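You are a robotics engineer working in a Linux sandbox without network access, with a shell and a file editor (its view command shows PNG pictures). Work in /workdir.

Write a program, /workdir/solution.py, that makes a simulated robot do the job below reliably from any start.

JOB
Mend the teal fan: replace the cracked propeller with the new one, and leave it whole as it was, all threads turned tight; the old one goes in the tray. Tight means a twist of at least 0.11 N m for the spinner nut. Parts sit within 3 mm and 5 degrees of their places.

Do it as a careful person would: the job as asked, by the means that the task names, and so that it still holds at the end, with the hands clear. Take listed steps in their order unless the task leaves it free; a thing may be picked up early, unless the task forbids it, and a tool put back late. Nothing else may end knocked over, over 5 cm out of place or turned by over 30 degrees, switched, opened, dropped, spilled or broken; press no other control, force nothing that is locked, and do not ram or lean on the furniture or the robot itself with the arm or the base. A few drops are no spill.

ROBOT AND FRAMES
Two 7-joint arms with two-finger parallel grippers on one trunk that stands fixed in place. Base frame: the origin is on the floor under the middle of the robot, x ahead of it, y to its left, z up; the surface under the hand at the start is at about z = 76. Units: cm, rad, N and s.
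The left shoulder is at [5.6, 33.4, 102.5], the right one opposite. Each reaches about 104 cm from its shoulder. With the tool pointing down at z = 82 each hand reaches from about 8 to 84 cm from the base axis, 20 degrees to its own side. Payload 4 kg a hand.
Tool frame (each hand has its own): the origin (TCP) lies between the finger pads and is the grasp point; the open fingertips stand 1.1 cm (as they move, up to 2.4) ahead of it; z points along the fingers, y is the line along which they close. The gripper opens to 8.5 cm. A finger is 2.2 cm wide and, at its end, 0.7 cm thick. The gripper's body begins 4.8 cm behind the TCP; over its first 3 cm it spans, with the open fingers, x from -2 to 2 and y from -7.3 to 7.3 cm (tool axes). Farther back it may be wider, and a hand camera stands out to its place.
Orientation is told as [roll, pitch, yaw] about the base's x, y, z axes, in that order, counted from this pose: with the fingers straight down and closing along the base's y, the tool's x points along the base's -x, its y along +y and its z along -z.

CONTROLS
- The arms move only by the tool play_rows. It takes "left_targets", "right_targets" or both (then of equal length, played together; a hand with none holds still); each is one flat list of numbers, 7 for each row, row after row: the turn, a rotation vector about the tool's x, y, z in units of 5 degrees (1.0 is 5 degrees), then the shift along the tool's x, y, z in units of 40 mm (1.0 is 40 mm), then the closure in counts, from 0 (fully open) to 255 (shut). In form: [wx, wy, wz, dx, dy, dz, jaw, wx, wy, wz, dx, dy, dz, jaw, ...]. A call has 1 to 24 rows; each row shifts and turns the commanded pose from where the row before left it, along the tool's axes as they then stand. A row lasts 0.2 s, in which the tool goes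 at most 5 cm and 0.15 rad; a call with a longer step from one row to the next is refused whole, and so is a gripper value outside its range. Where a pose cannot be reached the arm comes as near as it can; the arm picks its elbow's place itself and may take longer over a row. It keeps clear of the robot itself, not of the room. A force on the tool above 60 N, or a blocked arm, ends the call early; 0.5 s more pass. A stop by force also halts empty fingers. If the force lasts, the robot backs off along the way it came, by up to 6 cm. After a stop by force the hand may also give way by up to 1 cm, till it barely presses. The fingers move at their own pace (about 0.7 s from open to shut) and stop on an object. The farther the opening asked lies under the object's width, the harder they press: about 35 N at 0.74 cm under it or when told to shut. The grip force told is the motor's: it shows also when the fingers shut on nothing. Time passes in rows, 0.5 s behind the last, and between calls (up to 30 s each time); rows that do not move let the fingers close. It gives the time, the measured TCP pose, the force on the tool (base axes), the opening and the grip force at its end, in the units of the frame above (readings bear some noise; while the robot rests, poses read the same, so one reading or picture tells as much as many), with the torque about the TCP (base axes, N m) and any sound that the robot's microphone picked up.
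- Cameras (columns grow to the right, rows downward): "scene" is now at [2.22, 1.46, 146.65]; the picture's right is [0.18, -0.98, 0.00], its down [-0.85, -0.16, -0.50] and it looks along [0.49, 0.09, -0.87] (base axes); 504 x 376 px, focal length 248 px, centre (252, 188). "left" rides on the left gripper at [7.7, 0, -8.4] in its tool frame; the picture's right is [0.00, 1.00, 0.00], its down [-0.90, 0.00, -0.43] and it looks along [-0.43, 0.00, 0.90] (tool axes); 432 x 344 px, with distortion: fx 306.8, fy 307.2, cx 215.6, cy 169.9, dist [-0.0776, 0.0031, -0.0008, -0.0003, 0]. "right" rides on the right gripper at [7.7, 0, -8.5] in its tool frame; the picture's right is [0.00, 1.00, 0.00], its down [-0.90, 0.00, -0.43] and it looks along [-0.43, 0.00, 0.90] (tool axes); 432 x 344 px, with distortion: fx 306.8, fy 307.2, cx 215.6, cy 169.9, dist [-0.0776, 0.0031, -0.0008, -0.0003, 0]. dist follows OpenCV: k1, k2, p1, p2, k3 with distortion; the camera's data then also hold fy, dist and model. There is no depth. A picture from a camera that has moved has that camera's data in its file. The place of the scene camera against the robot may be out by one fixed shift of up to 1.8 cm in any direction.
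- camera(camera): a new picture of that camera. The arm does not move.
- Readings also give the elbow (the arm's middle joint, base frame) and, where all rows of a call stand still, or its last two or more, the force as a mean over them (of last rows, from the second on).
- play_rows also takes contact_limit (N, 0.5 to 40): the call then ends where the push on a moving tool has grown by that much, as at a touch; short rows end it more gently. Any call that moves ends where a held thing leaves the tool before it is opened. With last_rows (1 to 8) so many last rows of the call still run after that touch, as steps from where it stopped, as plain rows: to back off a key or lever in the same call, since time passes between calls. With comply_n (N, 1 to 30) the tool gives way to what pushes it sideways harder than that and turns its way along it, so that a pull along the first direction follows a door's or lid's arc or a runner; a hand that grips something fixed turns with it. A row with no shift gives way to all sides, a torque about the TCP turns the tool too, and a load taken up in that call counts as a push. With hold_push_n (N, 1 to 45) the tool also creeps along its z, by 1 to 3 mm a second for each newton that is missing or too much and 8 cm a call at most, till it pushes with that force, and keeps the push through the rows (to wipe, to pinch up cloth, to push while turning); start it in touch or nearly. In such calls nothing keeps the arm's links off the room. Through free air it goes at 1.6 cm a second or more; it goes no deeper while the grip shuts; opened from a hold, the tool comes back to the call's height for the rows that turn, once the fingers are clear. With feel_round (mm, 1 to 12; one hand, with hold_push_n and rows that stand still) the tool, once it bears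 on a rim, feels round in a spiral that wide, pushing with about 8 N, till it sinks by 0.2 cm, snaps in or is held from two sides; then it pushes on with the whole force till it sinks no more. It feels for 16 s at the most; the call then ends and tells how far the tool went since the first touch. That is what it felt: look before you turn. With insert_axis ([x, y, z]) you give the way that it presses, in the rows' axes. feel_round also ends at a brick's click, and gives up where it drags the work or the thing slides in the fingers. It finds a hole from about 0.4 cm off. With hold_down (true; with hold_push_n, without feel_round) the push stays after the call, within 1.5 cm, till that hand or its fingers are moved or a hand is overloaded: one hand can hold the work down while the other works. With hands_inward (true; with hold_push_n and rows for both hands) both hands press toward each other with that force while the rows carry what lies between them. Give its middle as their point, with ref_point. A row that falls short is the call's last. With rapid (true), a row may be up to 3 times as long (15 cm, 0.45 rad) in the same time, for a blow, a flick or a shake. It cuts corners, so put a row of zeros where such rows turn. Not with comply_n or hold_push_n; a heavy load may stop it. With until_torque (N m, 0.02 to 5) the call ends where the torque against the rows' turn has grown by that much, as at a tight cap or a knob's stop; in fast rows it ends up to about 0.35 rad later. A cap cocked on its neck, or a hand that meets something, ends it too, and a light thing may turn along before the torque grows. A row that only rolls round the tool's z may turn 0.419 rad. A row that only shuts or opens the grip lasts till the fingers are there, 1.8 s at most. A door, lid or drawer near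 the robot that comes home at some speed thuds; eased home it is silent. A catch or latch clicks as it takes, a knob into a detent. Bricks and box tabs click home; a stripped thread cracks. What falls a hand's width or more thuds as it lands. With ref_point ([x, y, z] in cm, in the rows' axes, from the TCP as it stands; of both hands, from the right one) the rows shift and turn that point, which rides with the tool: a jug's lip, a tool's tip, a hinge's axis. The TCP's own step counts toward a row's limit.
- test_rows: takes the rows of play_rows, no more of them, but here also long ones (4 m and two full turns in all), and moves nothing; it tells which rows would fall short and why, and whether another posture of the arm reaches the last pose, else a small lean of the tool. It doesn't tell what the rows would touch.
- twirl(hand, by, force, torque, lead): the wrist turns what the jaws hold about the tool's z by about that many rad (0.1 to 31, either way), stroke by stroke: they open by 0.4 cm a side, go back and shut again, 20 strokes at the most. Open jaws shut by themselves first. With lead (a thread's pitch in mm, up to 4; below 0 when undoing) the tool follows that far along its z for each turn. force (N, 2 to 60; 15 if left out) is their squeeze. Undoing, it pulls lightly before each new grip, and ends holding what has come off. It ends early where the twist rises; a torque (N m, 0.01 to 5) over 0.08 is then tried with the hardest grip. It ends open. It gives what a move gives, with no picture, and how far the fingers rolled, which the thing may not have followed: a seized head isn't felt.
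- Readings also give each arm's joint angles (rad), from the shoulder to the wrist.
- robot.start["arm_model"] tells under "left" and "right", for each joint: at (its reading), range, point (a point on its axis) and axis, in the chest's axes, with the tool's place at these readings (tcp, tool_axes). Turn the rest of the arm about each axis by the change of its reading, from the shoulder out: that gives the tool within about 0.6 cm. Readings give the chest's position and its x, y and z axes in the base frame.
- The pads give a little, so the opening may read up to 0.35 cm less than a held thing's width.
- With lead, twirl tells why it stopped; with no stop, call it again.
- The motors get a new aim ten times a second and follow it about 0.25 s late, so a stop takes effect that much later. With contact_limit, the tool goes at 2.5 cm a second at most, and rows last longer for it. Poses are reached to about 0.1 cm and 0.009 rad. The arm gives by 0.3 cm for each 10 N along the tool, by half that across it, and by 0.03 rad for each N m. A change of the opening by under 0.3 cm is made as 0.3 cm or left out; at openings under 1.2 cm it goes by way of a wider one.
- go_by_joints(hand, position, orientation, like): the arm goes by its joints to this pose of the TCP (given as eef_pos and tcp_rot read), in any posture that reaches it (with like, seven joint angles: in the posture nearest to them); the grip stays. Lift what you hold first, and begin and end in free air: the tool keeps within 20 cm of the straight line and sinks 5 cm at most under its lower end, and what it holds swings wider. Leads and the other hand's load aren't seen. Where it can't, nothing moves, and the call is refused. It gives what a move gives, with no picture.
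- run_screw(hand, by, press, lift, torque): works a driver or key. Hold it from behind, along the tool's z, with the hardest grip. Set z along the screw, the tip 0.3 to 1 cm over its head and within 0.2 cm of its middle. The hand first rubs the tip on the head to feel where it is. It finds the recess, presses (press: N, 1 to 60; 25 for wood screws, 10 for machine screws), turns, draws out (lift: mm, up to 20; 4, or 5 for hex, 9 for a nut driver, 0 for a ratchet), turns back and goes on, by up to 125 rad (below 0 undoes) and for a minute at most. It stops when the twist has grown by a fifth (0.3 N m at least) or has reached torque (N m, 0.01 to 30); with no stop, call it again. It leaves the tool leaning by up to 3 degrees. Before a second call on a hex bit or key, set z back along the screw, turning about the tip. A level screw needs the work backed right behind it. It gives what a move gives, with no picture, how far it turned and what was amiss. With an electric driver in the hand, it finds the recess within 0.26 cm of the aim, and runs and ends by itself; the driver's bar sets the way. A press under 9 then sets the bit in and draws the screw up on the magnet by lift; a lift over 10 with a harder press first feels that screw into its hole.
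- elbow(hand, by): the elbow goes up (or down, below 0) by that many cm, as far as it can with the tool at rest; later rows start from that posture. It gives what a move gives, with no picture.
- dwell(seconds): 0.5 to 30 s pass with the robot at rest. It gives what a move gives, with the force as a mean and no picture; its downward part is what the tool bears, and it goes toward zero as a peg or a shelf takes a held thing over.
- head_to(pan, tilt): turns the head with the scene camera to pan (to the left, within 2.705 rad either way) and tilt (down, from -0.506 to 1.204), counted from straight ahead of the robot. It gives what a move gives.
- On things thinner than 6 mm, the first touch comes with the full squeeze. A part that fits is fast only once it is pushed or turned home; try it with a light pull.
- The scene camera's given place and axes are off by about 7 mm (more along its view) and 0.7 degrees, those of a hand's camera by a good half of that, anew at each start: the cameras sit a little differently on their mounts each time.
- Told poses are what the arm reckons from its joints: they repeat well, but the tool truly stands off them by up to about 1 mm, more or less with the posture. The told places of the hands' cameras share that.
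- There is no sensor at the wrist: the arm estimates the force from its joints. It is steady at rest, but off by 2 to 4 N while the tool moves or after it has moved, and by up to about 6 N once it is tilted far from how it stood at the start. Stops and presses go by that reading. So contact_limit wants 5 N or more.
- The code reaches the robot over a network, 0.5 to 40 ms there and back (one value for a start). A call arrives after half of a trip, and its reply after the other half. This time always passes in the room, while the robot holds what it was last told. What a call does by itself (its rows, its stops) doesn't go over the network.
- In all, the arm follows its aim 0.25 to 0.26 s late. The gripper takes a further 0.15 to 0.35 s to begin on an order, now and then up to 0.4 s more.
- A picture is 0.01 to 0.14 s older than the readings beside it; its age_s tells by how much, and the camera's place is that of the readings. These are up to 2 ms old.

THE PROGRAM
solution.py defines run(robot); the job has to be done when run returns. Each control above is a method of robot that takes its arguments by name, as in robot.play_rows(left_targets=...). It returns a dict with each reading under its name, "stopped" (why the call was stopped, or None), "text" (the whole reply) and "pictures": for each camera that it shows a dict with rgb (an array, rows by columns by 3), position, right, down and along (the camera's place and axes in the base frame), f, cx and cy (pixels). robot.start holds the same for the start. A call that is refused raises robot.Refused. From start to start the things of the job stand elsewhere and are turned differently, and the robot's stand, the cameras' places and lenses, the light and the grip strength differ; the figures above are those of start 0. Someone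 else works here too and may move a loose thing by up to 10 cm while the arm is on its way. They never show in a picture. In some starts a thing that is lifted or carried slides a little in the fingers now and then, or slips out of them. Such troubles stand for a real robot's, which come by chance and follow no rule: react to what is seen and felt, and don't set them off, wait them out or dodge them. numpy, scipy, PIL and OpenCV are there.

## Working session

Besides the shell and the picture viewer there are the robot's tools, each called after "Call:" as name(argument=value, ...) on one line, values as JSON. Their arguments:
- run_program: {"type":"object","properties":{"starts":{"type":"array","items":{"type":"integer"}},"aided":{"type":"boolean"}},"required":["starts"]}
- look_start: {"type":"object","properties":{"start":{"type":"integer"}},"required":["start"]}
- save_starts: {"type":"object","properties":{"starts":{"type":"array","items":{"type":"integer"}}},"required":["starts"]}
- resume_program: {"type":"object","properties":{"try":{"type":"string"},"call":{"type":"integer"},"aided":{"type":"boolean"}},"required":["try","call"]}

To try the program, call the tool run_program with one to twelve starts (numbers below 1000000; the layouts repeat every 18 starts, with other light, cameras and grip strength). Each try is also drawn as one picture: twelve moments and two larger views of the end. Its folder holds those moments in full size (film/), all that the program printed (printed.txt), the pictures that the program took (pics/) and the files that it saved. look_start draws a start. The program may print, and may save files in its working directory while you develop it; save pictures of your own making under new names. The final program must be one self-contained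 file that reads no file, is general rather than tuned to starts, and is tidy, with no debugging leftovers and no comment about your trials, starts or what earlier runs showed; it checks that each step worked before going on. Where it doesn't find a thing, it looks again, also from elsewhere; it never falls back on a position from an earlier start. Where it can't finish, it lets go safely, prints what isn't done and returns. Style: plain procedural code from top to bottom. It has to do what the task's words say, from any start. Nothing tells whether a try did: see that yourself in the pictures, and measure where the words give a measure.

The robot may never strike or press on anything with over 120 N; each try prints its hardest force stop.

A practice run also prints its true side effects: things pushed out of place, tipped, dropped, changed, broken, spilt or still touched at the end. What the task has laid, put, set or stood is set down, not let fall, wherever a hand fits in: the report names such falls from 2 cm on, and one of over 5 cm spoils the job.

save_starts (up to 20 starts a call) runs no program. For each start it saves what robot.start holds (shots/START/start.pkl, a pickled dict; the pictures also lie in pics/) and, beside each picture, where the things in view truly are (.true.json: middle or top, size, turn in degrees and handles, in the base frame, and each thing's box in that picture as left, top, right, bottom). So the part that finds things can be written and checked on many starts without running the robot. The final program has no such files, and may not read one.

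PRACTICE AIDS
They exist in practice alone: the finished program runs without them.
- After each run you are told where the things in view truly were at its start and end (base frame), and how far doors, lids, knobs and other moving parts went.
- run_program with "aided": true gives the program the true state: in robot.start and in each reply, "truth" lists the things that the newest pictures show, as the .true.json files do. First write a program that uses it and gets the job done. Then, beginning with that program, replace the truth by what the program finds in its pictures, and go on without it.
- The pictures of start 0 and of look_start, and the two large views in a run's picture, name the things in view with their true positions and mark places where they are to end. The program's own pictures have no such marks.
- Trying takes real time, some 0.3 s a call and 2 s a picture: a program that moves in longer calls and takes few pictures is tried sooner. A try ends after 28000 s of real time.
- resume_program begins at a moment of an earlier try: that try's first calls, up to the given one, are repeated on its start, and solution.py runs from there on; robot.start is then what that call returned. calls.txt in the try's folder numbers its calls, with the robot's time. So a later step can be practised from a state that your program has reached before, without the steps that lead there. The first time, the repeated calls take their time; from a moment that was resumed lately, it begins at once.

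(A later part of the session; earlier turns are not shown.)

Call:
run_program(starts=[17,43,47,48,49,50,51,52,53,54,55,56], aided=true)

```text
start 17: the program ran to its end; ended at 1170 s after 377 calls; force stops 0; side effects: none; picture: runs/030_start17/film.png
truly, at the start (base frame, cm): teal fan middle [47.3, 0.5, 84.8], turned -102.0 degrees; new propeller middle [45.4, -33.5, 77.5], turned -42.0 degrees; wire dome middle [47.3, 0.5, 94.5], turned -102.0 degrees; spinner nut middle [46.4, 0.7, 93.4], turned -102.0 degrees; push-on clip middle [58.8, -1.8, 93.3], turned -102.0 degrees; push-on clip middle [42.4, 12.8, 93.3], turned -102.0 degrees; push-on clip middle [38.0, -8.8, 93.3], turned -102.0 degrees; cracked propeller middle [46.2, -0.2, 90.7], turned -102.0 degrees; tray top [37.5, 30.9, 76.4], turned -91.0 degrees
truly, at the end (base frame, cm): teal fan middle [47.2, 0.5, 84.8], turned -102.0 degrees; new propeller middle [47.2, 1.0, 90.7], turned 19.0 degrees; wire dome middle [47.3, 0.5, 94.5], turned -102.0 degrees; push-on clip middle [42.4, 12.8, 93.3], turned -102.0 degrees; push-on clip middle [37.8, -8.7, 93.3], turned -102.0 degrees; cracked propeller middle [37.5, 30.1, 77.9], turned -102.0 degrees; tray top [37.5, 30.9, 76.4], turned -91.0 degrees; test block lid middle [57.3, 40.0, 79.0], turned to -0.0 degrees (shut 0.0, open 100.0); quick-connect test block middle [58.0, 40.0, 78.1], turned -90.0 degrees; tray middle [37.5, 30.9, 77.7], turned -91.0 degrees; new white capacitor middle [53.1, 63.7, 76.9], turned -70.0 degrees; red motor lead middle [75.5, -34.7, 83.2]; new black capacitor middle [60.3, 66.9, 76.9], turned -20.0 degrees; taped splice middle [71.4, -45.7, 76.5], turned -90.0 degrees
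truly, parts that move: test block lid turns from 0 (shut) to 100 (open) degrees: -0 at the start, -0 to -0 on the way, -0 at the end; fan head turns from 0 (shut) to 35 (open) degrees: 0.1 at the start, 0.1 to 0.1 on the way, 0.1 at the end; fan rotor turns from 0 (shut) to 360 (open) degrees: -0 at the start, -0 to -0 on the way, -0 at the end
[254s #123] Setback: the dome has slipped out of the fingers
[1170s #377] The fan is mended.

start 43: the program ran to its end; ended at 1201 s after 378 calls; force stops 0; side effects: none; picture: runs/030_start43/film.png
truly, at the start (base frame, cm): teal fan middle [34.6, -21.4, 84.8], turned -96.0 degrees; new propeller middle [40.6, -51.3, 77.5], turned 1.0 degrees; wire dome middle [34.6, -21.4, 94.5], turned -96.0 degrees; push-on clip middle [46.3, -22.6, 93.3], turned -96.0 degrees; push-on clip middle [28.4, -9.7, 93.3], turned -96.0 degrees; push-on clip middle [26.2, -31.6, 93.3], turned -96.0 degrees; cracked propeller middle [33.5, -22.3, 90.7], turned -96.0 degrees; tray top [32.5, 9.3, 76.4], turned -90.0 degrees; teal fan leaflet middle [71.3, -8.5, 89.3], turned -92.0 degrees
truly, at the end (base frame, cm): teal fan middle [34.5, -21.4, 84.8], turned -96.0 degrees; new propeller middle [34.5, -20.9, 90.7], turned 25.0 degrees; wire dome middle [34.6, -21.5, 94.5], turned -95.0 degrees; push-on clip middle [46.2, -22.6, 93.3], turned -95.0 degrees; push-on clip middle [28.4, -9.8, 93.3], turned -96.0 degrees; push-on clip middle [26.2, -31.7, 93.3], turned -96.0 degrees; cracked propeller middle [32.7, 8.2, 77.9], turned -88.0 degrees; tray top [32.5, 9.3, 76.4], turned -90.0 degrees; new white capacitor middle [48.1, 43.7, 76.9], turned -70.0 degrees; new black capacitor middle [55.3, 46.9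, 76.9], turned -20.0 degrees; capacitor meter middle [58.0, 55.0, 78.3], turned -90.0 degrees; red motor lead middle [70.5, -54.7, 83.2]; taped splice middle [66.4, -65.7, 76.5], turned -90.0 degrees; test block lid middle [52.2, 20.0, 79.0], turned to -0.0 degrees (shut 0.0, open 100.0); fan head middle [76.9, -55.4, 86.1], turned to 0.1 degrees (shut 0.0, open 35.0); quick-connect test block middle [53.0, 20.0, 78.1], turned -90.0 degrees
truly, parts that move: fan head turns from 0 (shut) to 35 (open) degrees: 0.1 at the start, 0.1 to 0.1 on the way, 0.1 at the end; test block lid turns from 0 (shut) to 100 (open) degrees: -0 at the start, -0 to -0 on the way, -0 at the end; fan rotor turns from 0 (shut) to 360 (open) degrees: -0 at the start, -0 to -0 on the way, -0 at the end
[1201s #377] The fan is mended.

start 47: the program ran to its end; ended at 1246 s after 401 calls; force stops 0; side effects: none; picture: runs/030_start47/film.png
truly, at the start (base frame, cm): teal fan middle [39.1, -7.2, 84.8], turned -93.0 degrees; new propeller middle [37.6, -43.1, 77.5], turned 40.0 degrees; wire dome middle [39.1, -7.2, 94.5], turned -93.0 degrees; spinner nut middle [38.2, -7.2, 93.4], turned -93.0 degrees; push-on clip middle [50.9, -7.8, 93.3], turned -93.0 degrees; push-on clip middle [32.4, 4.2, 93.3], turned -93.0 degrees; push-on clip middle [31.3, -17.8, 93.3], turned -93.0 degrees; cracked propeller middle [38.1, -8.1, 90.7], turned -93.0 degrees; tray top [32.4, 19.5, 76.4], turned -92.0 degrees; tray middle [32.4, 19.5, 77.7], turned -92.0 degrees; test block lid middle [52.3, 30.0, 79.0], turned to -0.0 degrees (shut 0.0, open 100.0); quick-connect test block middle [53.0, 30.0, 78.1], turned -90.0 degrees; teal fan leaflet middle [71.8, 0.1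, 89.3], turned -90.0 degrees
truly, at the end (base frame, cm): teal fan middle [39.0, -7.4, 84.8], turned -98.0 degrees; new propeller middle [39.0, -6.9, 90.7], turned 23.0 degrees; wire dome middle [39.1, -7.4, 94.5], turned -98.0 degrees; push-on clip middle [50.7, -9.0, 93.3], turned -92.0 degrees; push-on clip middle [33.3, 4.5, 93.3], turned -94.0 degrees; push-on clip middle [30.3, -17.3, 93.3], turned -92.0 degrees; cracked propeller middle [32.5, 18.3, 77.9], turned -94.0 degrees; tray top [32.4, 19.5, 76.4], turned -92.0 degrees; new white capacitor middle [48.1, 53.7, 76.9], turned -70.0 degrees; test block lid middle [52.3, 30.0, 79.0], turned to -0.0 degrees (shut 0.0, open 100.0); new black capacitor middle [55.3, 56.9, 76.9], turned -20.0 degrees; quick-connect test block middle [53.0, 30.0, 78.1], turned -90.0 degrees; red motor lead middle [70.5, -44.7, 83.2]; capacitor meter middle [58.0, 65.0, 78.3], turned -90.0 degrees; fan head middle [76.9, -45.4, 86.1], turned to 0.1 degrees (shut 0.0, open 35.0); taped splice middle [66.4, -55.7, 76.5], turned -90.0 degrees
truly, parts that move: test block lid turns from 0 (shut) to 100 (open) degrees: -0 at the start, -0 to -0 on the way, -0 at the end; fan head turns from 0 (shut) to 35 (open) degrees: 0.1 at the start, 0.1 to 0.1 on the way, 0.1 at the end; fan rotor turns from 0 (shut) to 360 (open) degrees: -0 at the start, -0 to -0 on the way, -0 at the end
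[676s #219] Setback: the fingers didn't close on the new propeller
[1246s #401] The fan is mended.

start 48: the program ran to its end; ended at 1545 s after 526 calls; force stops 0; side effects: none; picture: runs/030_start48/film.png
truly, at the start (base frame, cm): teal fan middle [43.4, -18.4, 84.8], turned -80.0 degrees; new propeller middle [45.5, -48.7, 77.5], turned 44.0 degrees; wire dome middle [43.4, -18.4, 94.5], turned -80.0 degrees; spinner nut middle [42.5, -18.5, 93.4], turned -80.0 degrees; push-on clip middle [55.0, -16.3, 93.3], turned -80.0 degrees; push-on clip middle [34.3, -8.9, 93.3], turned -80.0 degrees; push-on clip middle [38.2, -30.5, 93.3], turned -80.0 degrees; cracked propeller middle [42.7, -19.5, 90.7], turned -80.0 degrees; tray top [37.4, 9.8, 76.4], turned -94.0 degrees; teal fan leaflet middle [76.9, -5.6, 89.3], turned -90.0 degrees; test block lid middle [57.2, 20.0, 79.0], turned to -0.0 degrees (shut 0.0, open 100.0); tray middle [37.4, 9.8, 77.7], turned -94.0 degrees; quick-connect test block middle [58.0, 20.0, 78.1], turned -90.0 degrees
truly, at the end (base frame, cm): teal fan middle [43.4, -18.4, 84.8], turned -80.0 degrees; new propeller middle [43.2, -18.0, 90.7], turned 38.0 degrees; wire dome middle [43.5, -18.4, 94.5], turned -79.0 degrees; push-on clip middle [55.0, -16.3, 93.3], turned -91.0 degrees; push-on clip middle [34.2, -8.9, 93.3], turned -80.0 degrees; push-on clip middle [38.2, -30.5, 93.3], turned -79.0 degrees; cracked propeller middle [37.5, 8.7, 77.9], turned -80.0 degrees; tray top [37.4, 9.8, 76.4], turned -94.0 degrees; new white capacitor middle [53.1, 43.7, 76.9], turned -70.0 degrees; new black capacitor middle [60.3, 46.9, 76.9], turned -20.0 degrees; capacitor meter middle [63.0, 55.0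, 78.3], turned -90.0 degrees; red motor lead middle [75.5, -54.7, 83.2]; test block lid middle [57.2, 20.0, 79.0], turned to -0.0 degrees (shut 0.0, open 100.0); quick-connect test block middle [58.0, 20.0, 78.1], turned -90.0 degrees; taped splice middle [71.4, -65.7, 76.5], turned -90.0 degrees
truly, parts that move: test block lid turns from 0 (shut) to 100 (open) degrees: -0 at the start, -0 to -0 on the way, -0 at the end; meter test key slides from 0 (shut) to 2 (open) mm: -0 at the start, -0 to -0 on the way, -0 at the end; fan head turns from 0 (shut) to 35 (open) degrees: 0.1 at the start, 0.1 to 0.1 on the way, 0.1 at the end; fan rotor turns from 0 (shut) to 360 (open) degrees: -0 at the start, -0 to -0 on the way, -0 at the end
[716s #240] Setback: the spinner nut has slipped out of the fingers
[1033s #368] Setback: the fingers can't get at the spinner nut
[1545s #526] The fan is mended.

start 49: the program ran to its end; ended at 1192 s after 374 calls; force stops 0; side effects: none; picture: runs/030_start49/film.png
truly, at the start (base frame, cm): teal fan middle [49.6, -10.9, 84.8], turned -86.0 degrees; new propeller middle [42.0, -40.5, 77.5], turned -49.0 degrees; wire dome middle [49.7, -10.9, 94.5], turned -86.0 degrees; spinner nut middle [48.7, -11.0, 93.4], turned -86.0 degrees; push-on clip middle [61.4, -10.2, 93.3], turned -86.0 degrees; push-on clip middle [41.7, -0.4, 93.3], turned -86.0 degrees; push-on clip middle [43.1, -22.4, 93.3], turned -86.0 degrees; cracked propeller middle [48.8, -12.0, 90.7], turned -86.0 degrees; tray top [37.3, 23.5, 76.4], turned -87.0 degrees; tray middle [37.3, 23.5, 77.7], turned -87.0 degrees; test block lid middle [57.3, 30.0, 79.0], turned to -0.0 degrees (shut 0.0, open 100.0); quick-connect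 test block middle [58.0, 30.0, 78.1], turned -90.0 degrees
truly, at the end (base frame, cm): teal fan middle [49.6, -11.0, 84.8], turned -86.0 degrees; new propeller middle [48.8, -12.0, 90.7], turned -88.0 degrees; wire dome middle [49.7, -10.9, 94.5], turned -86.0 degrees; push-on clip middle [61.4, -10.2, 93.3], turned -86.0 degrees; push-on clip middle [41.7, -0.5, 93.3], turned -87.0 degrees; push-on clip middle [43.1, -22.4, 93.3], turned -86.0 degrees; cracked propeller middle [37.5, 22.2, 77.9], turned -86.0 degrees; tray top [37.3, 23.5, 76.4], turned -87.0 degrees; new white capacitor middle [53.1, 53.7, 76.9], turned -70.0 degrees; test block lid middle [57.3, 30.0, 79.0], turned to -0.0 degrees (shut 0.0, open 100.0); meter test key middle [55.8, 65.0, 79.8], slid to -0.0 (shut 0.0, open 0.2); new black capacitor middle [60.3, 56.9, 76.9], turned -20.0 degrees; quick-connect test block middle [58.0, 30.0, 78.1], turned -90.0 degrees; tray middle [37.3, 23.5, 77.7], turned -87.0 degrees; red motor lead middle [75.5, -44.7, 83.2]; capacitor meter middle [63.0, 65.0, 78.3], turned -90.0 degrees
truly, parts that move: test block lid turns from 0 (shut) to 100 (open) degrees: -0 at the start, -0 to -0 on the way, -0 at the end; fan head turns from 0 (shut) to 35 (open) degrees: 0.1 at the start, 0.1 to 0.1 on the way, 0.1 at the end; fan rotor turns from 0 (shut) to 360 (open) degrees: -0 at the start, -0 to -0 on the way, -0 at the end; meter test key slides from 0 (shut) to 2 (open) mm: -0 at the start, -0 to -0 on the way, -0 at the end
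[1192s #374] The fan is mended.

start 50: the program ran to its end; ended at 1182 s after 368 calls; force stops 0; side effects: none; picture: runs/030_start50/film.png
truly, at the start (base frame, cm): teal fan middle [43.6, -2.6, 84.8], turned -105.0 degrees; new propeller middle [37.3, -32.1, 77.5], turned -112.0 degrees; wire dome middle [43.6, -2.6, 94.5], turned -105.0 degrees; spinner nut middle [42.7, -2.4, 93.4], turned -105.0 degrees; push-on clip middle [55.0, -5.7, 93.3], turned -105.0 degrees; push-on clip middle [39.5, 9.9, 93.3], turned -105.0 degrees; push-on clip middle [33.7, -11.4, 93.3], turned -105.0 degrees; cracked propeller middle [42.5, -3.3, 90.7], turned -105.0 degrees; tray top [37.0, 28.6, 76.4], turned -94.0 degrees; tray middle [37.0, 28.6, 77.7], turned -94.0 degrees; test block lid middle [57.3, 35.0, 79.0], turned to -0.0 degrees (shut 0.0, open 100.0); quick-connect test block middle [58.0, 35.0, 78.1], turned -90.0 degrees
truly, at the end (base frame, cm): teal fan middle [43.5, -2.7, 84.8], turned -106.0 degrees; new propeller middle [42.3, -3.4, 90.7], turned -105.0 degrees; wire dome middle [43.5, -2.8, 94.5], turned -106.0 degrees; push-on clip middle [54.8, -5.9, 93.3], turned -106.0 degrees; push-on clip middle [39.4, 9.8, 93.3], turned -107.0 degrees; push-on clip middle [33.5, -11.4, 93.3], turned -105.0 degrees; cracked propeller middle [36.9, 27.8, 77.9], turned -105.0 degrees; tray top [37.0, 28.6, 76.4], turned -94.0 degrees; test block lid middle [57.3, 35.0, 79.0], turned to -0.0 degrees (shut 0.0, open 100.0); new white capacitor middle [53.1, 58.7, 76.9], turned -70.0 degrees; quick-connect test block middle [58.0, 35.0, 78.1], turned -90.0 degrees; tray middle [37.0, 28.6, 77.7], turned -94.0 degrees; new black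 capacitor middle [60.3, 61.9, 76.9], turned -20.0 degrees; red motor lead middle [75.5, -39.7, 83.2]; taped splice middle [71.4, -50.7, 76.5], turned -90.0 degrees
truly, parts that move: test block lid turns from 0 (shut) to 100 (open) degrees: -0 at the start, -0 to -0 on the way, -0 at the end; fan head turns from 0 (shut) to 35 (open) degrees: 0.1 at the start, 0.1 to 0.1 on the way, 0.1 at the end; fan rotor turns from 0 (shut) to 360 (open) degrees: -0 at the start, -0 to -0 on the way, -0 at the end
[1182s #368] The fan is mended.

start 51: the program ran to its end; ended at 1163 s after 373 calls; force stops 0; side effects: none; picture: runs/030_start51/film.png
truly, at the start (base frame, cm): teal fan middle [51.6, -3.6, 84.8], turned -88.0 degrees; new propeller middle [46.7, -33.1, 77.5], turned -136.0 degrees; wire dome middle [51.6, -3.6, 94.5], turned -88.0 degrees; spinner nut middle [50.6, -3.7, 93.4], turned -88.0 degrees; push-on clip middle [63.3, -3.2, 93.3], turned -88.0 degrees; push-on clip middle [43.9, 7.1, 93.3], turned -88.0 degrees; push-on clip middle [44.7, -14.9, 93.3], turned -88.0 degrees; cracked propeller middle [50.7, -4.6, 90.7], turned -88.0 degrees; tray top [36.9, 26.6, 76.4], turned -87.0 degrees; tray middle [36.9, 26.6, 77.7], turned -87.0 degrees; test block lid middle [57.3, 35.0, 79.0], turned to -0.0 degrees (shut 0.0, open 100.0); teal fan leaflet middle [76.0, 7.0, 89.3], turned -90.0 degrees; quick-connect test block middle [58.0, 35.0, 78.1], turned -90.0 degrees
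truly, at the end (base frame, cm): teal fan middle [51.5, -3.8, 84.8], turned -89.0 degrees; new propeller middle [50.6, -4.8, 90.7], turned -88.0 degrees; wire dome middle [51.6, -3.8, 94.5], turned -89.0 degrees; push-on clip middle [63.3, -3.5, 93.3], turned -88.0 degrees; push-on clip middle [44.0, 7.1, 93.3], turned -89.0 degrees; push-on clip middle [44.5, -14.9, 93.3], turned -88.0 degrees; cracked propeller middle [37.1, 25.3, 77.9], turned -88.0 degrees; tray top [36.9, 26.6, 76.4], turned -87.0 degrees; test block lid middle [57.3, 35.0, 79.0], turned to -0.0 degrees (shut 0.0, open 100.0); new white capacitor middle [53.1, 58.7, 76.9], turned -70.0 degrees; quick-connect test block middle [58.0, 35.0, 78.1], turned -90.0 degrees; tray middle [36.9, 26.6, 77.7], turned -87.0 degrees; new black capacitor middle [60.3, 61.9, 76.9], turned -20.0 degrees; red motor lead middle [75.5, -39.7, 83.2]; taped splice middle [71.4, -50.7, 76.5], turned -90.0 degrees
truly, parts that move: test block lid turns from 0 (shut) to 100 (open) degrees: -0 at the start, -0 to -0 on the way, -0 at the end; fan head turns from 0 (shut) to 35 (open) degrees: 0.1 at the start, 0.1 to 0.1 on the way, 0.1 at the end; fan rotor turns from 0 (shut) to 360 (open) degrees: -0 at the start, -0 to -0 on the way, -0 at the end
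[1163s #373] The fan is mended.

start 52: the program ran to its end; ended at 1182 s after 369 calls; force stops 0; side effects: none; picture: runs/030_start52/film.png
truly, at the start (base frame, cm): teal fan middle [42.9, -8.9, 84.8], turned -72.0 degrees; new propeller middle [34.4, -40.6, 77.5], turned -57.0 degrees; wire dome middle [42.9, -8.9, 94.5], turned -72.0 degrees; push-on clip middle [54.1, -5.3, 93.3], turned -72.0 degrees; push-on clip middle [32.6, -0.7, 93.3], turned -72.0 degrees; push-on clip middle [39.4, -21.6, 93.3], turned -72.0 degrees; cracked propeller middle [42.3, -10.1, 90.7], turned -72.0 degrees; tray top [32.8, 22.5, 76.4], turned -83.0 degrees; test block lid middle [52.3, 30.0, 79.0], turned to -0.0 degrees (shut 0.0, open 100.0); tray middle [32.8, 22.5, 77.7], turned -83.0 degrees; quick-connect test block middle [53.0, 30.0, 78.1], turned -90.0 degrees; teal fan leaflet middle [71.4, 2.8, 89.3], turned -90.0 degrees
truly, at the end (base frame, cm): teal fan middle [42.9, -9.0, 84.8], turned -72.0 degrees; new propeller middle [42.3, -10.2, 90.7], turned -72.0 degrees; wire dome middle [42.9, -8.9, 94.5], turned -72.0 degrees; push-on clip middle [54.1, -5.3, 93.3], turned -72.0 degrees; push-on clip middle [32.6, -0.7, 93.3], turned -73.0 degrees; push-on clip middle [39.3, -21.7, 93.3], turned -72.0 degrees; cracked propeller middle [33.2, 21.6, 77.9], turned -72.0 degrees; tray top [32.8, 22.5, 76.4], turned -83.0 degrees; new white capacitor middle [48.1, 53.7, 76.9], turned -70.0 degrees; test block lid middle [52.3, 30.0, 79.0], turned to -0.0 degrees (shut 0.0, open 100.0); new black capacitor middle [55.3, 56.9, 76.9], turned -20.0 degrees; quick-connect test block middle [53.0, 30.0, 78.1], turned -90.0 degrees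; red motor lead middle [70.5, -44.7, 83.2]; capacitor meter middle [58.0, 65.0, 78.3], turned -90.0 degrees; taped splice middle [66.4, -55.7, 76.5], turned -90.0 degrees; fan head middle [76.9, -45.4, 86.1], turned to 0.1 degrees (shut 0.0, open 35.0)
truly, parts that move: test block lid turns from 0 (shut) to 100 (open) degrees: -0 at the start, -0 to -0 on the way, -0 at the end; fan head turns from 0 (shut) to 35 (open) degrees: 0.1 at the start, 0.1 to 0.1 on the way, 0.1 at the end; fan rotor turns from 0 (shut) to 360 (open) degrees: -0 at the start, -0 to -0 on the way, -0 at the end
[1182s #369] The fan is mended.

start 53: the program ran to its end; ended at 1149 s after 366 calls; force stops 0; side effects: none; picture: runs/030_start53/film.png
truly, at the start (base frame, cm): teal fan middle [47.3, 0.5, 84.8], turned -102.0 degrees; new propeller middle [45.4, -33.4, 77.5], turned -42.0 degrees; wire dome middle [47.3, 0.5, 94.5], turned -102.0 degrees; spinner nut middle [46.4, 0.7, 93.4], turned -102.0 degrees; push-on clip middle [58.8, -1.8, 93.3], turned -102.0 degrees; push-on clip middle [42.3, 12.8, 93.3], turned -102.0 degrees; push-on clip middle [38.0, -8.8, 93.3], turned -102.0 degrees; cracked propeller middle [46.2, -0.2, 90.7], turned -102.0 degrees; tray top [37.5, 30.9, 76.4], turned -90.0 degrees; tray middle [37.5, 30.9, 77.7], turned -90.0 degrees; test block lid middle [57.2, 40.0, 79.0], turned to -0.0 degrees (shut 0.0, open 100.0); quick-connect test block middle [58.0, 40.0, 78.1], turned -90.0 degrees
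truly, at the end (base frame, cm): teal fan middle [47.1, 0.4, 84.8], turned -108.0 degrees; new propeller middle [47.2, 0.9, 90.7], turned 13.0 degrees; wire dome middle [47.2, 0.4, 94.5], turned -108.0 degrees; push-on clip middle [43.6, 13.1, 93.3], turned -105.0 degrees; push-on clip middle [36.8, -7.8, 93.3], turned -101.0 degrees; cracked propeller middle [37.3, 30.0, 77.9], turned -102.0 degrees; tray top [37.5, 30.9, 76.4], turned -90.0 degrees; test block lid middle [57.2, 40.0, 79.0], turned to -0.0 degrees (shut 0.0, open 100.0); quick-connect test block middle [58.0, 40.0, 78.1], turned -90.0 degrees; tray middle [37.5, 30.9, 77.7], turned -90.0 degrees; new white capacitor middle [53.1, 63.7, 76.9], turned -70.0 degrees; red motor lead middle [75.5, -34.7, 83.2]; new black capacitor middle [60.3, 66.9, 76.9], turned -20.0 degrees; taped splice middle [71.4, -45.7, 76.5], turned -90.0 degrees
truly, parts that move: test block lid turns from 0 (shut) to 100 (open) degrees: -0 at the start, -0 to -0 on the way, -0 at the end; fan head turns from 0 (shut) to 35 (open) degrees: 0.1 at the start, 0.1 to 0.1 on the way, 0.1 at the end; fan rotor turns from 0 (shut) to 360 (open) degrees: -0 at the start, -0 to -0 on the way, -0 at the end
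[1149s #366] The fan is mended.

start 54: the program ran to its end; ended at 1224 s after 397 calls; force stops 0; side effects: none; picture: runs/030_start54/film.png
truly, at the start (base frame, cm): teal fan middle [39.8, 3.8, 84.8], turned -83.0 degrees; new propeller middle [42.9, -23.9, 77.5], turned 28.0 degrees; wire dome middle [39.8, 3.8, 94.5], turned -83.0 degrees; spinner nut middle [38.8, 3.7, 93.4], turned -83.0 degrees; push-on clip middle [51.4, 5.3, 93.3], turned -83.0 degrees; push-on clip middle [31.1, 13.7, 93.3], turned -83.0 degrees; push-on clip middle [34.0, -8.1, 93.3], turned -83.0 degrees; cracked propeller middle [39.0, 2.7, 90.7], turned -83.0 degrees; tray top [37.8, 34.9, 76.4], turned -88.0 degrees; tray middle [37.8, 34.9, 77.7], turned -88.0 degrees; test block lid middle [57.3, 40.0, 79.0], turned to -0.0 degrees (shut 0.0, open 100.0); quick-connect test block middle [58.0, 40.0, 78.1], turned -90.0 degrees
truly, at the end (base frame, cm): teal fan middle [39.6, 3.6, 84.8], turned -87.0 degrees; new propeller middle [39.5, 4.1, 90.7], turned 34.0 degrees; wire dome middle [39.7, 3.5, 94.5], turned -87.0 degrees; push-on clip middle [51.4, 4.1, 93.3], turned 175.0 degrees; push-on clip middle [31.9, 14.2, 93.3], turned -83.0 degrees; push-on clip middle [32.9, -7.8, 93.3], turned -82.0 degrees; cracked propeller middle [38.0, 34.0, 77.9], turned -85.0 degrees; tray top [37.8, 34.9, 76.4], turned -88.0 degrees; test block lid middle [57.3, 40.0, 79.0], turned to -0.0 degrees (shut 0.0, open 100.0); tray middle [37.8, 34.9, 77.7], turned -88.0 degrees; quick-connect test block middle [58.0, 40.0, 78.1], turned -90.0 degrees; new white capacitor middle [53.1, 63.7, 76.9], turned -70.0 degrees; red motor lead middle [75.5, -34.7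, 83.2]; new black capacitor middle [60.3, 66.9, 76.9], turned -20.0 degrees; taped splice middle [71.4, -45.7, 76.5], turned -90.0 degrees
truly, parts that move: test block lid turns from 0 (shut) to 100 (open) degrees: -0 at the start, -0 to -0 on the way, -0 at the end; fan head turns from 0 (shut) to 35 (open) degrees: 0.1 at the start, 0.1 to 0.1 on the way, 0.1 at the end; fan rotor turns from 0 (shut) to 360 (open) degrees: -0 at the start, -0 to -0 on the way, -0 at the end
[1041s #309] Setback: the far clip has slid in the fingers
[1224s #397] The fan is mended.

start 55: the program ran to its end; ended at 1172 s after 386 calls; force stops 0; side effects: none; picture: runs/030_start55/film.png
truly, at the start (base frame, cm): teal fan middle [43.1, -18.6, 84.8], turned -87.0 degrees; new propeller middle [42.4, -47.3, 77.5], turned 136.0 degrees; wire dome middle [43.1, -18.6, 94.5], turned -87.0 degrees; push-on clip middle [54.8, -18.0, 93.3], turned -87.0 degrees; push-on clip middle [35.3, -7.9, 93.3], turned -87.0 degrees; push-on clip middle [36.3, -29.9, 93.3], turned -87.0 degrees; cracked propeller middle [42.2, -19.6, 90.7], turned -87.0 degrees; tray top [37.7, 12.3, 76.4], turned -95.0 degrees; teal fan leaflet middle [75.9, -5.5, 89.3], turned -88.0 degrees; test block lid middle [57.2, 20.0, 79.0], turned to -0.0 degrees (shut 0.0, open 100.0); quick-connect test block middle [58.0, 20.0, 78.1], turned -90.0 degrees; tray middle [37.7, 12.3, 77.7], turned -95.0 degrees
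truly, at the end (base frame, cm): teal fan middle [43.1, -18.6, 84.8], turned -87.0 degrees; new propeller middle [41.3, -18.2, 90.7], turned 152.0 degrees; wire dome middle [43.2, -18.6, 94.5], turned -87.0 degrees; push-on clip middle [54.9, -18.0, 93.3], turned -87.0 degrees; push-on clip middle [35.3, -8.0, 93.3], turned -88.0 degrees; push-on clip middle [36.4, -30.0, 93.3], turned -87.0 degrees; cracked propeller middle [37.7, 11.3, 77.9], turned -88.0 degrees; tray top [37.7, 12.3, 76.4], turned -95.0 degrees; meter test key middle [55.8, 55.0, 79.8], slid to -0.0 (shut 0.0, open 0.2); new white capacitor middle [53.1, 43.7, 76.9], turned -70.0 degrees; new black capacitor middle [60.3, 46.9, 76.9], turned -20.0 degrees; capacitor meter middle [63.0, 55.0, 78.3], turned -90.0 degrees; red motor lead middle [75.5, -54.7, 83.2]; test block lid middle [57.2, 20.0, 79.0], turned to -0.0 degrees (shut 0.0, open 100.0); quick-connect test block middle [58.0, 20.0, 78.1], turned -90.0 degrees; taped splice middle [71.4, -65.7, 76.5], turned -90.0 degrees
truly, parts that move: test block lid turns from 0 (shut) to 100 (open) degrees: -0 at the start, -0 to -0 on the way, -0 at the end; meter test key slides from 0 (shut) to 2 (open) mm: -0 at the start, -0 to -0 on the way, -0 at the end; fan head turns from 0 (shut) to 35 (open) degrees: 0.1 at the start, 0.1 to 0.1 on the way, 0.1 at the end; fan rotor turns from 0 (shut) to 360 (open) degrees: -0 at the start, -0 to -0 on the way, -0 at the end
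[1172s #386] The fan is mended.

start 56: the program ran to its end; ended at 1207 s after 393 calls; force stops 0; side effects: none; picture: runs/030_start56/film.png
truly, at the start (base frame, cm): teal fan middle [40.5, -9.3, 84.8], turned -88.0 degrees; new propeller middle [36.7, -44.3, 77.5], turned 19.0 degrees; wire dome middle [40.5, -9.3, 94.5], turned -88.0 degrees; spinner nut middle [39.5, -9.3, 93.4], turned -88.0 degrees; push-on clip middle [52.2, -8.9, 93.3], turned -88.0 degrees; push-on clip middle [32.9, 1.5, 93.3], turned -88.0 degrees; push-on clip middle [33.5, -20.5, 93.3], turned -88.0 degrees; cracked propeller middle [39.6, -10.2, 90.7], turned -88.0 degrees; tray top [32.2, 20.5, 76.4], turned -85.0 degrees; tray middle [32.2, 20.5, 77.7], turned -85.0 degrees; test block lid middle [52.3, 30.0, 79.0], turned to -0.0 degrees (shut 0.0, open 100.0)
truly, at the end (base frame, cm): teal fan middle [40.5, -9.3, 84.8], turned -88.0 degrees; new propeller middle [40.3, -8.8, 90.7], turned 31.0 degrees; wire dome middle [40.5, -9.3, 94.5], turned -88.0 degrees; push-on clip middle [32.8, 1.5, 93.3], turned -88.0 degrees; push-on clip middle [33.6, -20.5, 93.3], turned -88.0 degrees; cracked propeller middle [32.3, 19.5, 77.9], turned -88.0 degrees; tray top [32.2, 20.5, 76.4], turned -85.0 degrees; new white capacitor middle [48.1, 53.7, 76.9], turned -70.0 degrees; test block lid middle [52.3, 30.0, 79.0], turned to -0.0 degrees (shut 0.0, open 100.0); new black capacitor middle [55.3, 56.9, 76.9], turned -20.0 degrees; quick-connect test block middle [53.0, 30.0, 78.1], turned -90.0 degrees; red motor lead middle [70.5, -44.7, 83.2]; capacitor meter middle [58.0, 65.0, 78.3], turned -90.0 degrees; taped splice middle [66.4, -55.7, 76.5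], turned -90.0 degrees; fan head middle [76.9, -45.4, 86.1], turned to 0.1 degrees (shut 0.0, open 35.0); tray middle [32.2, 20.5, 77.7], turned -85.0 degrees
truly, parts that move: test block lid turns from 0 (shut) to 100 (open) degrees: -0 at the start, -0 to -0 on the way, -0 at the end; fan head turns from 0 (shut) to 35 (open) degrees: 0.1 at the start, 0.1 to 0.1 on the way, 0.1 at the end; fan rotor turns from 0 (shut) to 360 (open) degrees: -0 at the start, -0 to -0 on the way, -0 at the end
[1034s #308] Setback: the far clip has slid in the fingers
[1207s #393] The fan is mended.
```

```bash
cd /workdir/runs; for s in 47 54 56; do echo "== $s"; grep -B6 -A8 "Setback" 030_start$s/log.txt | cut -c1-220; done; echo == 48; grep -B3 -A40 "slipped" 030_start48/log.txt | grep -v free_place | cut -c1-220
```

```text
== 47
    [629s #195] play_rows left [32.61, 19.11, 80.74] [-0.004, 0.005, 2.396] w 3.76 F [0.0, 0.3, 0.3] stopped in row 14 (left hand): touch 
    [632s #198] pin_down cracked propeller 048_left_set_down score 0.76 pose [32.54 19.08 76.4 ] err [ 0.02 -0.19  0.  ] yawerr 1.0 tilt 0
    [638s #200] find_tray [32.5  19.25 79.4   0.    0.    0.  ] true [[32.4, 19.5, 77.7]]
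[644s #203] STEP put_on ['new propeller']
    [656s #210] measure_fan right 051_right_measure_fan score 0.75 fan [38.24 -7.14] -3.23 err [0.11 0.  ] -0.2 tilt 0
    [668s #215] pin_down new propeller 052_right_reach_for score 0.87 pose [ 36.94 -43.66  76.  ] err [0.05 0.11 0.  ] yawerr 1.0 tilt 0
[676s #219] Setback: the fingers didn't close on the new propeller
    [692s #227] locate new propeller 055_right_locate [ 30.34 -41.46  76.  ] tri 0.68 true [30.8, -40.9, 77.5] tilt 0
    [697s #229] pin_down new propeller 056_right_look_closely score 0.86 pose [ 30.09 -41.47  76.  ] err [0.   0.09 0.  ] yawerr 1.0 tilt 0
    [697s #229] look_closely new propeller 056_right_look_closely (array([ 30.09, -41.47,  76.  ,   0.  ,   0.  ,   0.72]), 'upright') true [30.8, -40.9, 77.5] tilt 0
    [716s #237] measure_fan right 058_right_measure_fan score 0.75 fan [38.25 -7.11] -3.24 err [0.11 0.03] -0.2 tilt 0
    [726s #242] pin_down new propeller 059_right_reach_for score 0.86 pose [ 30.11 -41.51  76.  ] err [0.02 0.06 0.  ] yawerr 1.0 tilt 0
    [733s #246] look_in_hand 060_right_look_in_hand score 0.82 good True in hand [-0.1   0.03  4.3 ] pose [ 30.03 -41.6   76.  ] err [-0.06 -0.04  0.  ] yawerr 1.0 tilt 0
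    [738s #248] look_in_hand 061_right_look_in_hand score 0.88 good True in hand [-0.07  0.02  4.3 ] pose [38.26 -7.08 95.66] err [-0.09 -0.01 -0.04] yawerr 1.1 tilt 0
    [744s #250] play_rows right [38.25, -7.1, 93.49] [-0.001, -0.004, -2.646] w 3.8 F [-0.5, 0.9, 0.4] stopped in row 22 (right hand): touch 
== 54
    [1007s #293] sits_right True dome score 0.79 off [-0.01  0.    0.01] pose [38.74  3.52 91.79] err [ 0.01 -0.02  0.09] yawerr -0.4 tilt 0
[1007s #293] STEP click_on ['far clip']
    [1015s #298] measure_fan right 072_right_measure_fan score 0.65 fan [38.76  3.52] 2.64 err [ 0.02 -0.13] -0.4 tilt 0
    [1029s #302] pin_down far clip 073_right_reach_for score 0.7 pose [ 57.56 -21.87  76.  ] err [-0.04 -0.07  0.  ] yawerr 0.0 tilt 0
    [1034s #306] look_in_hand 074_right_look_in_hand score 0.67 good True in hand [ 0.08 -0.01  2.77] pose [ 57.5  -21.84  76.  ] err [ 0.   -0.04  0.  ] yawerr 0.0 tilt 1
    [1041s #309] look_in_hand 075_right_look_in_hand score 0.63 good False in hand [-0.68 -0.04  3.92] pose [50.64  4.   94.34] err [-0.76 -0.2  -1.26] yawerr 0.0 tilt 1
[1041s #309] Setback: the far clip has slid in the fingers
    [1041s #309] free_place far clip [ 57.5  -21.89]
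    [1052s #312] play_rows right [57.63, -21.24, 79.54] [0.0, -0.009, -1.84] w 1.82 F [-0.9, -1.1, 0.8] stopped in row 17 (right hand): touch 
    [1054s #315] pin_down far clip 076_right_set_down score 0.68 pose [ 57.58 -21.28  76.  ] err [-0.02 -0.08  0.  ] yawerr 0.0 tilt 0
    [1067s #322] measure_fan right 078_right_measure_fan score 0.63 fan [38.74  3.52] 2.64 err [ 0.01 -0.12] -0.4 tilt 0
    [1080s #326] pin_down far clip 079_right_reach_for score 0.7 pose [ 57.64 -21.26  76.  ] err [ 0.04 -0.06  0.  ] yawerr 0.0 tilt 0
    [1086s #330] look_in_hand 080_right_look_in_hand score 0.66 good True in hand [-0.04 -0.01  2.82] pose [ 57.68 -21.25  76.  ] err [-0.02 -0.05  0.  ] yawerr 0.0 tilt 1
    [1092s #333] look_in_hand 081_right_look_in_hand score 0.68 good True in hand [-0.15 -0.02  2.82] pose [51.35  4.11 95.66] err [-0.15 -0.09  0.06] yawerr 0.0 tilt 1
    [1092s #333] find_post [51.44  4.15] from model [0.   0.04] score 0.76
== 56
    [1008s #293] sits_right True dome score 0.85 off [ 0.   -0.01  0.02] pose [39.56 -9.33 91.8 ] err [0.03 0.01 0.1 ] yawerr -0.2 tilt 0
[1008s #293] STEP click_on ['far clip']
    [1016s #298] measure_fan right 072_right_measure_fan score 0.74 fan [39.55 -9.33] 1.80 err [0.02 0.  ] -0.2 tilt 0
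    [1023s #302] pin_down far clip 073_right_reach_for score 0.73 pose [ 52.43 -27.9   76.  ] err [-0.07  0.    0.  ] yawerr 0.0 tilt 0
    [1029s #306] look_in_hand 074_right_look_in_hand score 0.73 good True in hand [-0.06  0.05  2.75] pose [ 52.46 -27.9   76.  ] err [-0.04 -0.    0.  ] yawerr 0.0 tilt 1
    [1034s #308] look_in_hand 075_right_look_in_hand score 0.65 good False in hand [-0.35 -0.    3.  ] pose [52.04 -8.86 95.29] err [-0.26  0.04 -0.31] yawerr 0.0 tilt 1
[1034s #308] Setback: the far clip has slid in the fingers
    [1034s #308] free_place far clip [ 52.5  -27.81]
    [1045s #311] play_rows right [52.68, -28.08, 78.75] [0.002, 0.004, 1.996] w 1.86 F [-0.1, -0.4, 1.6] stopped in row 17 (right hand): touch 
    [1048s #314] pin_down far clip 076_right_set_down score 0.74 pose [ 52.69 -28.08  76.  ] err [-0.01  0.02  0.  ] yawerr 0.0 tilt 0
    [1062s #321] measure_fan right 078_right_measure_fan score 0.69 fan [39.56 -9.33] 1.76 err [0.03 0.  ] -0.2 tilt 0
    [1074s #325] pin_down far clip 079_right_reach_for score 0.73 pose [ 52.7  -28.03  76.  ] err [-0.    0.07  0.  ] yawerr 0.0 tilt 0
    [1080s #329] look_in_hand 080_right_look_in_hand score 0.75 good True in hand [0.03 0.05 2.86] pose [ 52.72 -28.07  76.  ] err [-0.08  0.03  0.  ] yawerr 0.0 tilt 1
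    [1085s #331] look_in_hand 081_right_look_in_hand score 0.69 good True in hand [-0.01  0.03  2.86] pose [52.24 -8.87 95.66] err [-0.06  0.03  0.06] yawerr 0.0 tilt 1
    [1085s #331] find_post [52.23 -8.9 ] from model [-0.02  0.04] score 0.75
== 48
    [707s #234] pin_down spinner nut 059_right_reach_for score 0.79 pose [ 55.18 -37.47  76.  ] err [0.08 0.03 0.  ] yawerr 0.0 tilt 0
    [712s #238] look_in_hand 060_right_look_in_hand score 0.75 good True in hand [0.11 0.02 2.95] pose [ 55.26 -37.44  76.  ] err [0.16 0.06 0.  ] yawerr 0.0 tilt 0
    [715s #239] play_rows right [50.17, -29.92, 99.01] [0.007, -0.002, -2.4] w 0.43 F [2.2, -0.4, -1.9] heard: thud | stopped in row 10 (right hand): the held thing left the tool; the commanded pose is now the measured o
[716s #240] Setback: the spinner nut has slipped out of the fingers
    [794s #271] locate spinner nut 072_right_locate [ 47.96 -30.12  77.2 ] tri 0.87 true [47.9, -30.0, 77.1] tilt 180
    [828s #280] play_rows right [34.05, -57.63, 80.19] [0.004, -0.424, -2.294] w 3.32 F [0.8, 0.1, -0.7] stopped in row 6 (right hand): touch 
    [831s #282] fetch spinner nut [ 33.6  -58.14  77.19]
    [845s #289] locate spinner nut 075_right_locate [ 33.4  -58.34  77.2 ] tri 0.88 true [33.5, -58.2, 77.1] tilt 180
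    [853s #293] look_closely spinner nut 077_right_look_closely (array([ 33.47, -58.3 ,  76.  ,   0.  ,   0.  ,   1.02]), 'upside down') true [33.5, -58.2, 77.1] tilt 180
    [878s #301] play_rows right [33.47, -58.12, 79.02] [-0.002, 0.002, -2.293] w 3.32 F [1.5, 0.8, 0.2] stopped in row 14 (right hand): touch 
    [881s #303] fetch spinner nut [ 33.52 -58.09  76.02]
    [895s #309] play_rows right [32.75, -58.96, 79.38] [0.002, -0.515, -2.293] w 3.32 F [1.7, -0.2, -0.4] stopped in row 8 (right hand): touch 
    [898s #311] tip_over 
    [912s #318] locate spinner nut 080_right_locate [ 32.72 -59.69  76.6 ] tri 0.84 true [32.7, -59.7, 77.7] tilt 90
    [920s #322] look_closely spinner nut 082_right_look_closely (array([ 32.67, -59.6 ,  76.  ,   0.  ,   0.  ,   3.92]), 'on its side') true [32.7, -59.7, 77.7] tilt 90
    [944s #330] play_rows right [33.59, -58.1, 78.96] [0.003, -0.004, -2.297] w 3.36 F [3.4, 0.9, 0.3] stopped in row 15 (right hand): touch 
    [947s #332] fetch spinner nut [ 33.52 -58.06  75.96]
    [962s #338] play_rows right [32.7, -58.93, 78.95] [0.0, -0.518, -2.293] w 3.28 F [2.1, 0.0, 0.5] stopped in row 12 (right hand): touch 
    [964s #340] tip_over 
    [979s #347] locate spinner nut 085_right_locate [ 32.12 -59.46  76.6 ] tri 0.88 true [32.2, -59.4, 77.1] tilt 0
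    [987s #351] look_closely spinner nut 087_right_look_closely (array([ 32.12, -59.46,  76.  ,   0.  ,   0.  ,  -2.3 ]), None) true [28.9, -66.1, 77.1] tilt 0
    [1033s #368] fetch RAISED 087_right_look_closely score 0.16
[1033s #368] Setback: the fingers can't get at the spinner nut
    [1050s #376] locate spinner nut 090_right_locate [ 28.92 -66.26  76.6 ] tri 0.88 true [28.9, -66.1, 77.1] tilt 0
    [1058s #380] look_closely spinner nut 092_right_look_closely (array([ 28.98, -66.13,  76.  ,   0.  ,  -0.  ,   0.75]), 'upright') true [28.9, -66.1, 77.1] tilt 0
    [1075s #388] measure_fan right 094_right_measure_fan score 0.58 fan [ 42.46 -18.59] 10.54 err [ 0.02 -0.02] 0.5 tilt 0
    [1087s #393] pin_down spinner nut 095_right_reach_for score 0.78 pose [ 28.99 -66.11  76.  ] err [ 0.09 -0.01  0.  ] yawerr 0.0 tilt 0
    [1093s #397] look_in_hand 096_right_look_in_hand score 0.68 good True in hand [0.08 0.02 2.96] pose [ 29.05 -66.1   76.  ] err [0.15 0.1  0.  ] yawerr 0.0 tilt 0
    [1102s #402] look_in_hand 097_right_look_in_hand score 0.67 good True in hand [ 0.07 -0.    2.96] pose [ 42.38 -18.6   95.61] err [0.08 0.1  0.01] yawerr 0.0 tilt 0
    [1106s #404] play_rows right [42.49, -18.55, 95.91] [0.0, 0.002, -2.405] w 3.32 F [2.4, 4.1, 1.4] stopped in row 10 (right hand): touch 
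    [1106s #404] lower_onto spinner nut off [ 0.08  0.09 -0.  ]
    [1141s #405] twirl right [42.44, -18.57, 95.74] [-0.007, -0.007, 2.761] w 5.0 F [1.3, 0.7, 0.7] fingers rolled: 7.4 | strokes: 4 STOP=None
    [1177s #407] twirl right [42.47, -18.59, 95.75] [0.003, 0.01, 1.648] w 5.0 F [2.5, -0.8, -0.4] fingers rolled: 7.4 | strokes: 4 STOP=None
    [1223s #409] twirl right [42.47, -18.56, 95.59] [-0.004, 0.007, -2.614] w 4.89 F [3.2, 0.9, -1.4] fingers rolled: 7.4 | strokes: 4 STOP=None
    [1261s #411] twirl right [42.45, -18.57, 95.37] [-0.009, -0.007, 2.554] w 4.89 F [1.6, 1.1, 0.6] fingers rolled: 7.4 | strokes: 4 STOP=None
    [1298s #413] twirl right [42.45, -18.57, 95.22] [-0.005, -0.005, 1.445] w 4.89 F [1.2, 1.3, -0.2] fingers rolled: 7.4 | strokes: 4 STOP=None
    [1313s #415] twirl right [42.47, -18.58, 95.16] [0.002, 0.0, 0.847] w 4.89 F [1.1, 0.6, -1.4] fingers rolled: 0.367 | strokes: 2 | stopped: the twist at the wrist rose to the torque asked for STOP=the twist at the wr
    [1326s #421] measure_fan right 099_right_measure_fan score 0.57 fan [ 42.43 -18.59] 10.49 err [-0.01 -0.03] 0.5 tilt 0
    [1326s #421] sits_right True spinner nut score 0.74 off [ 0.    0.02 -0.11] pose [ 42.43 -18.58  92.09] err [-0.07  0.02 -0.11] yawerr 0.0 tilt 0
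[1326s #421] STEP put_on ['dome']
    [1334s #426] measure_fan right 101_right_measure_fan score 0.57 fan [ 42.44 -18.6 ] 10.48 err [-0.01 -0.03] 0.5 tilt 0
```

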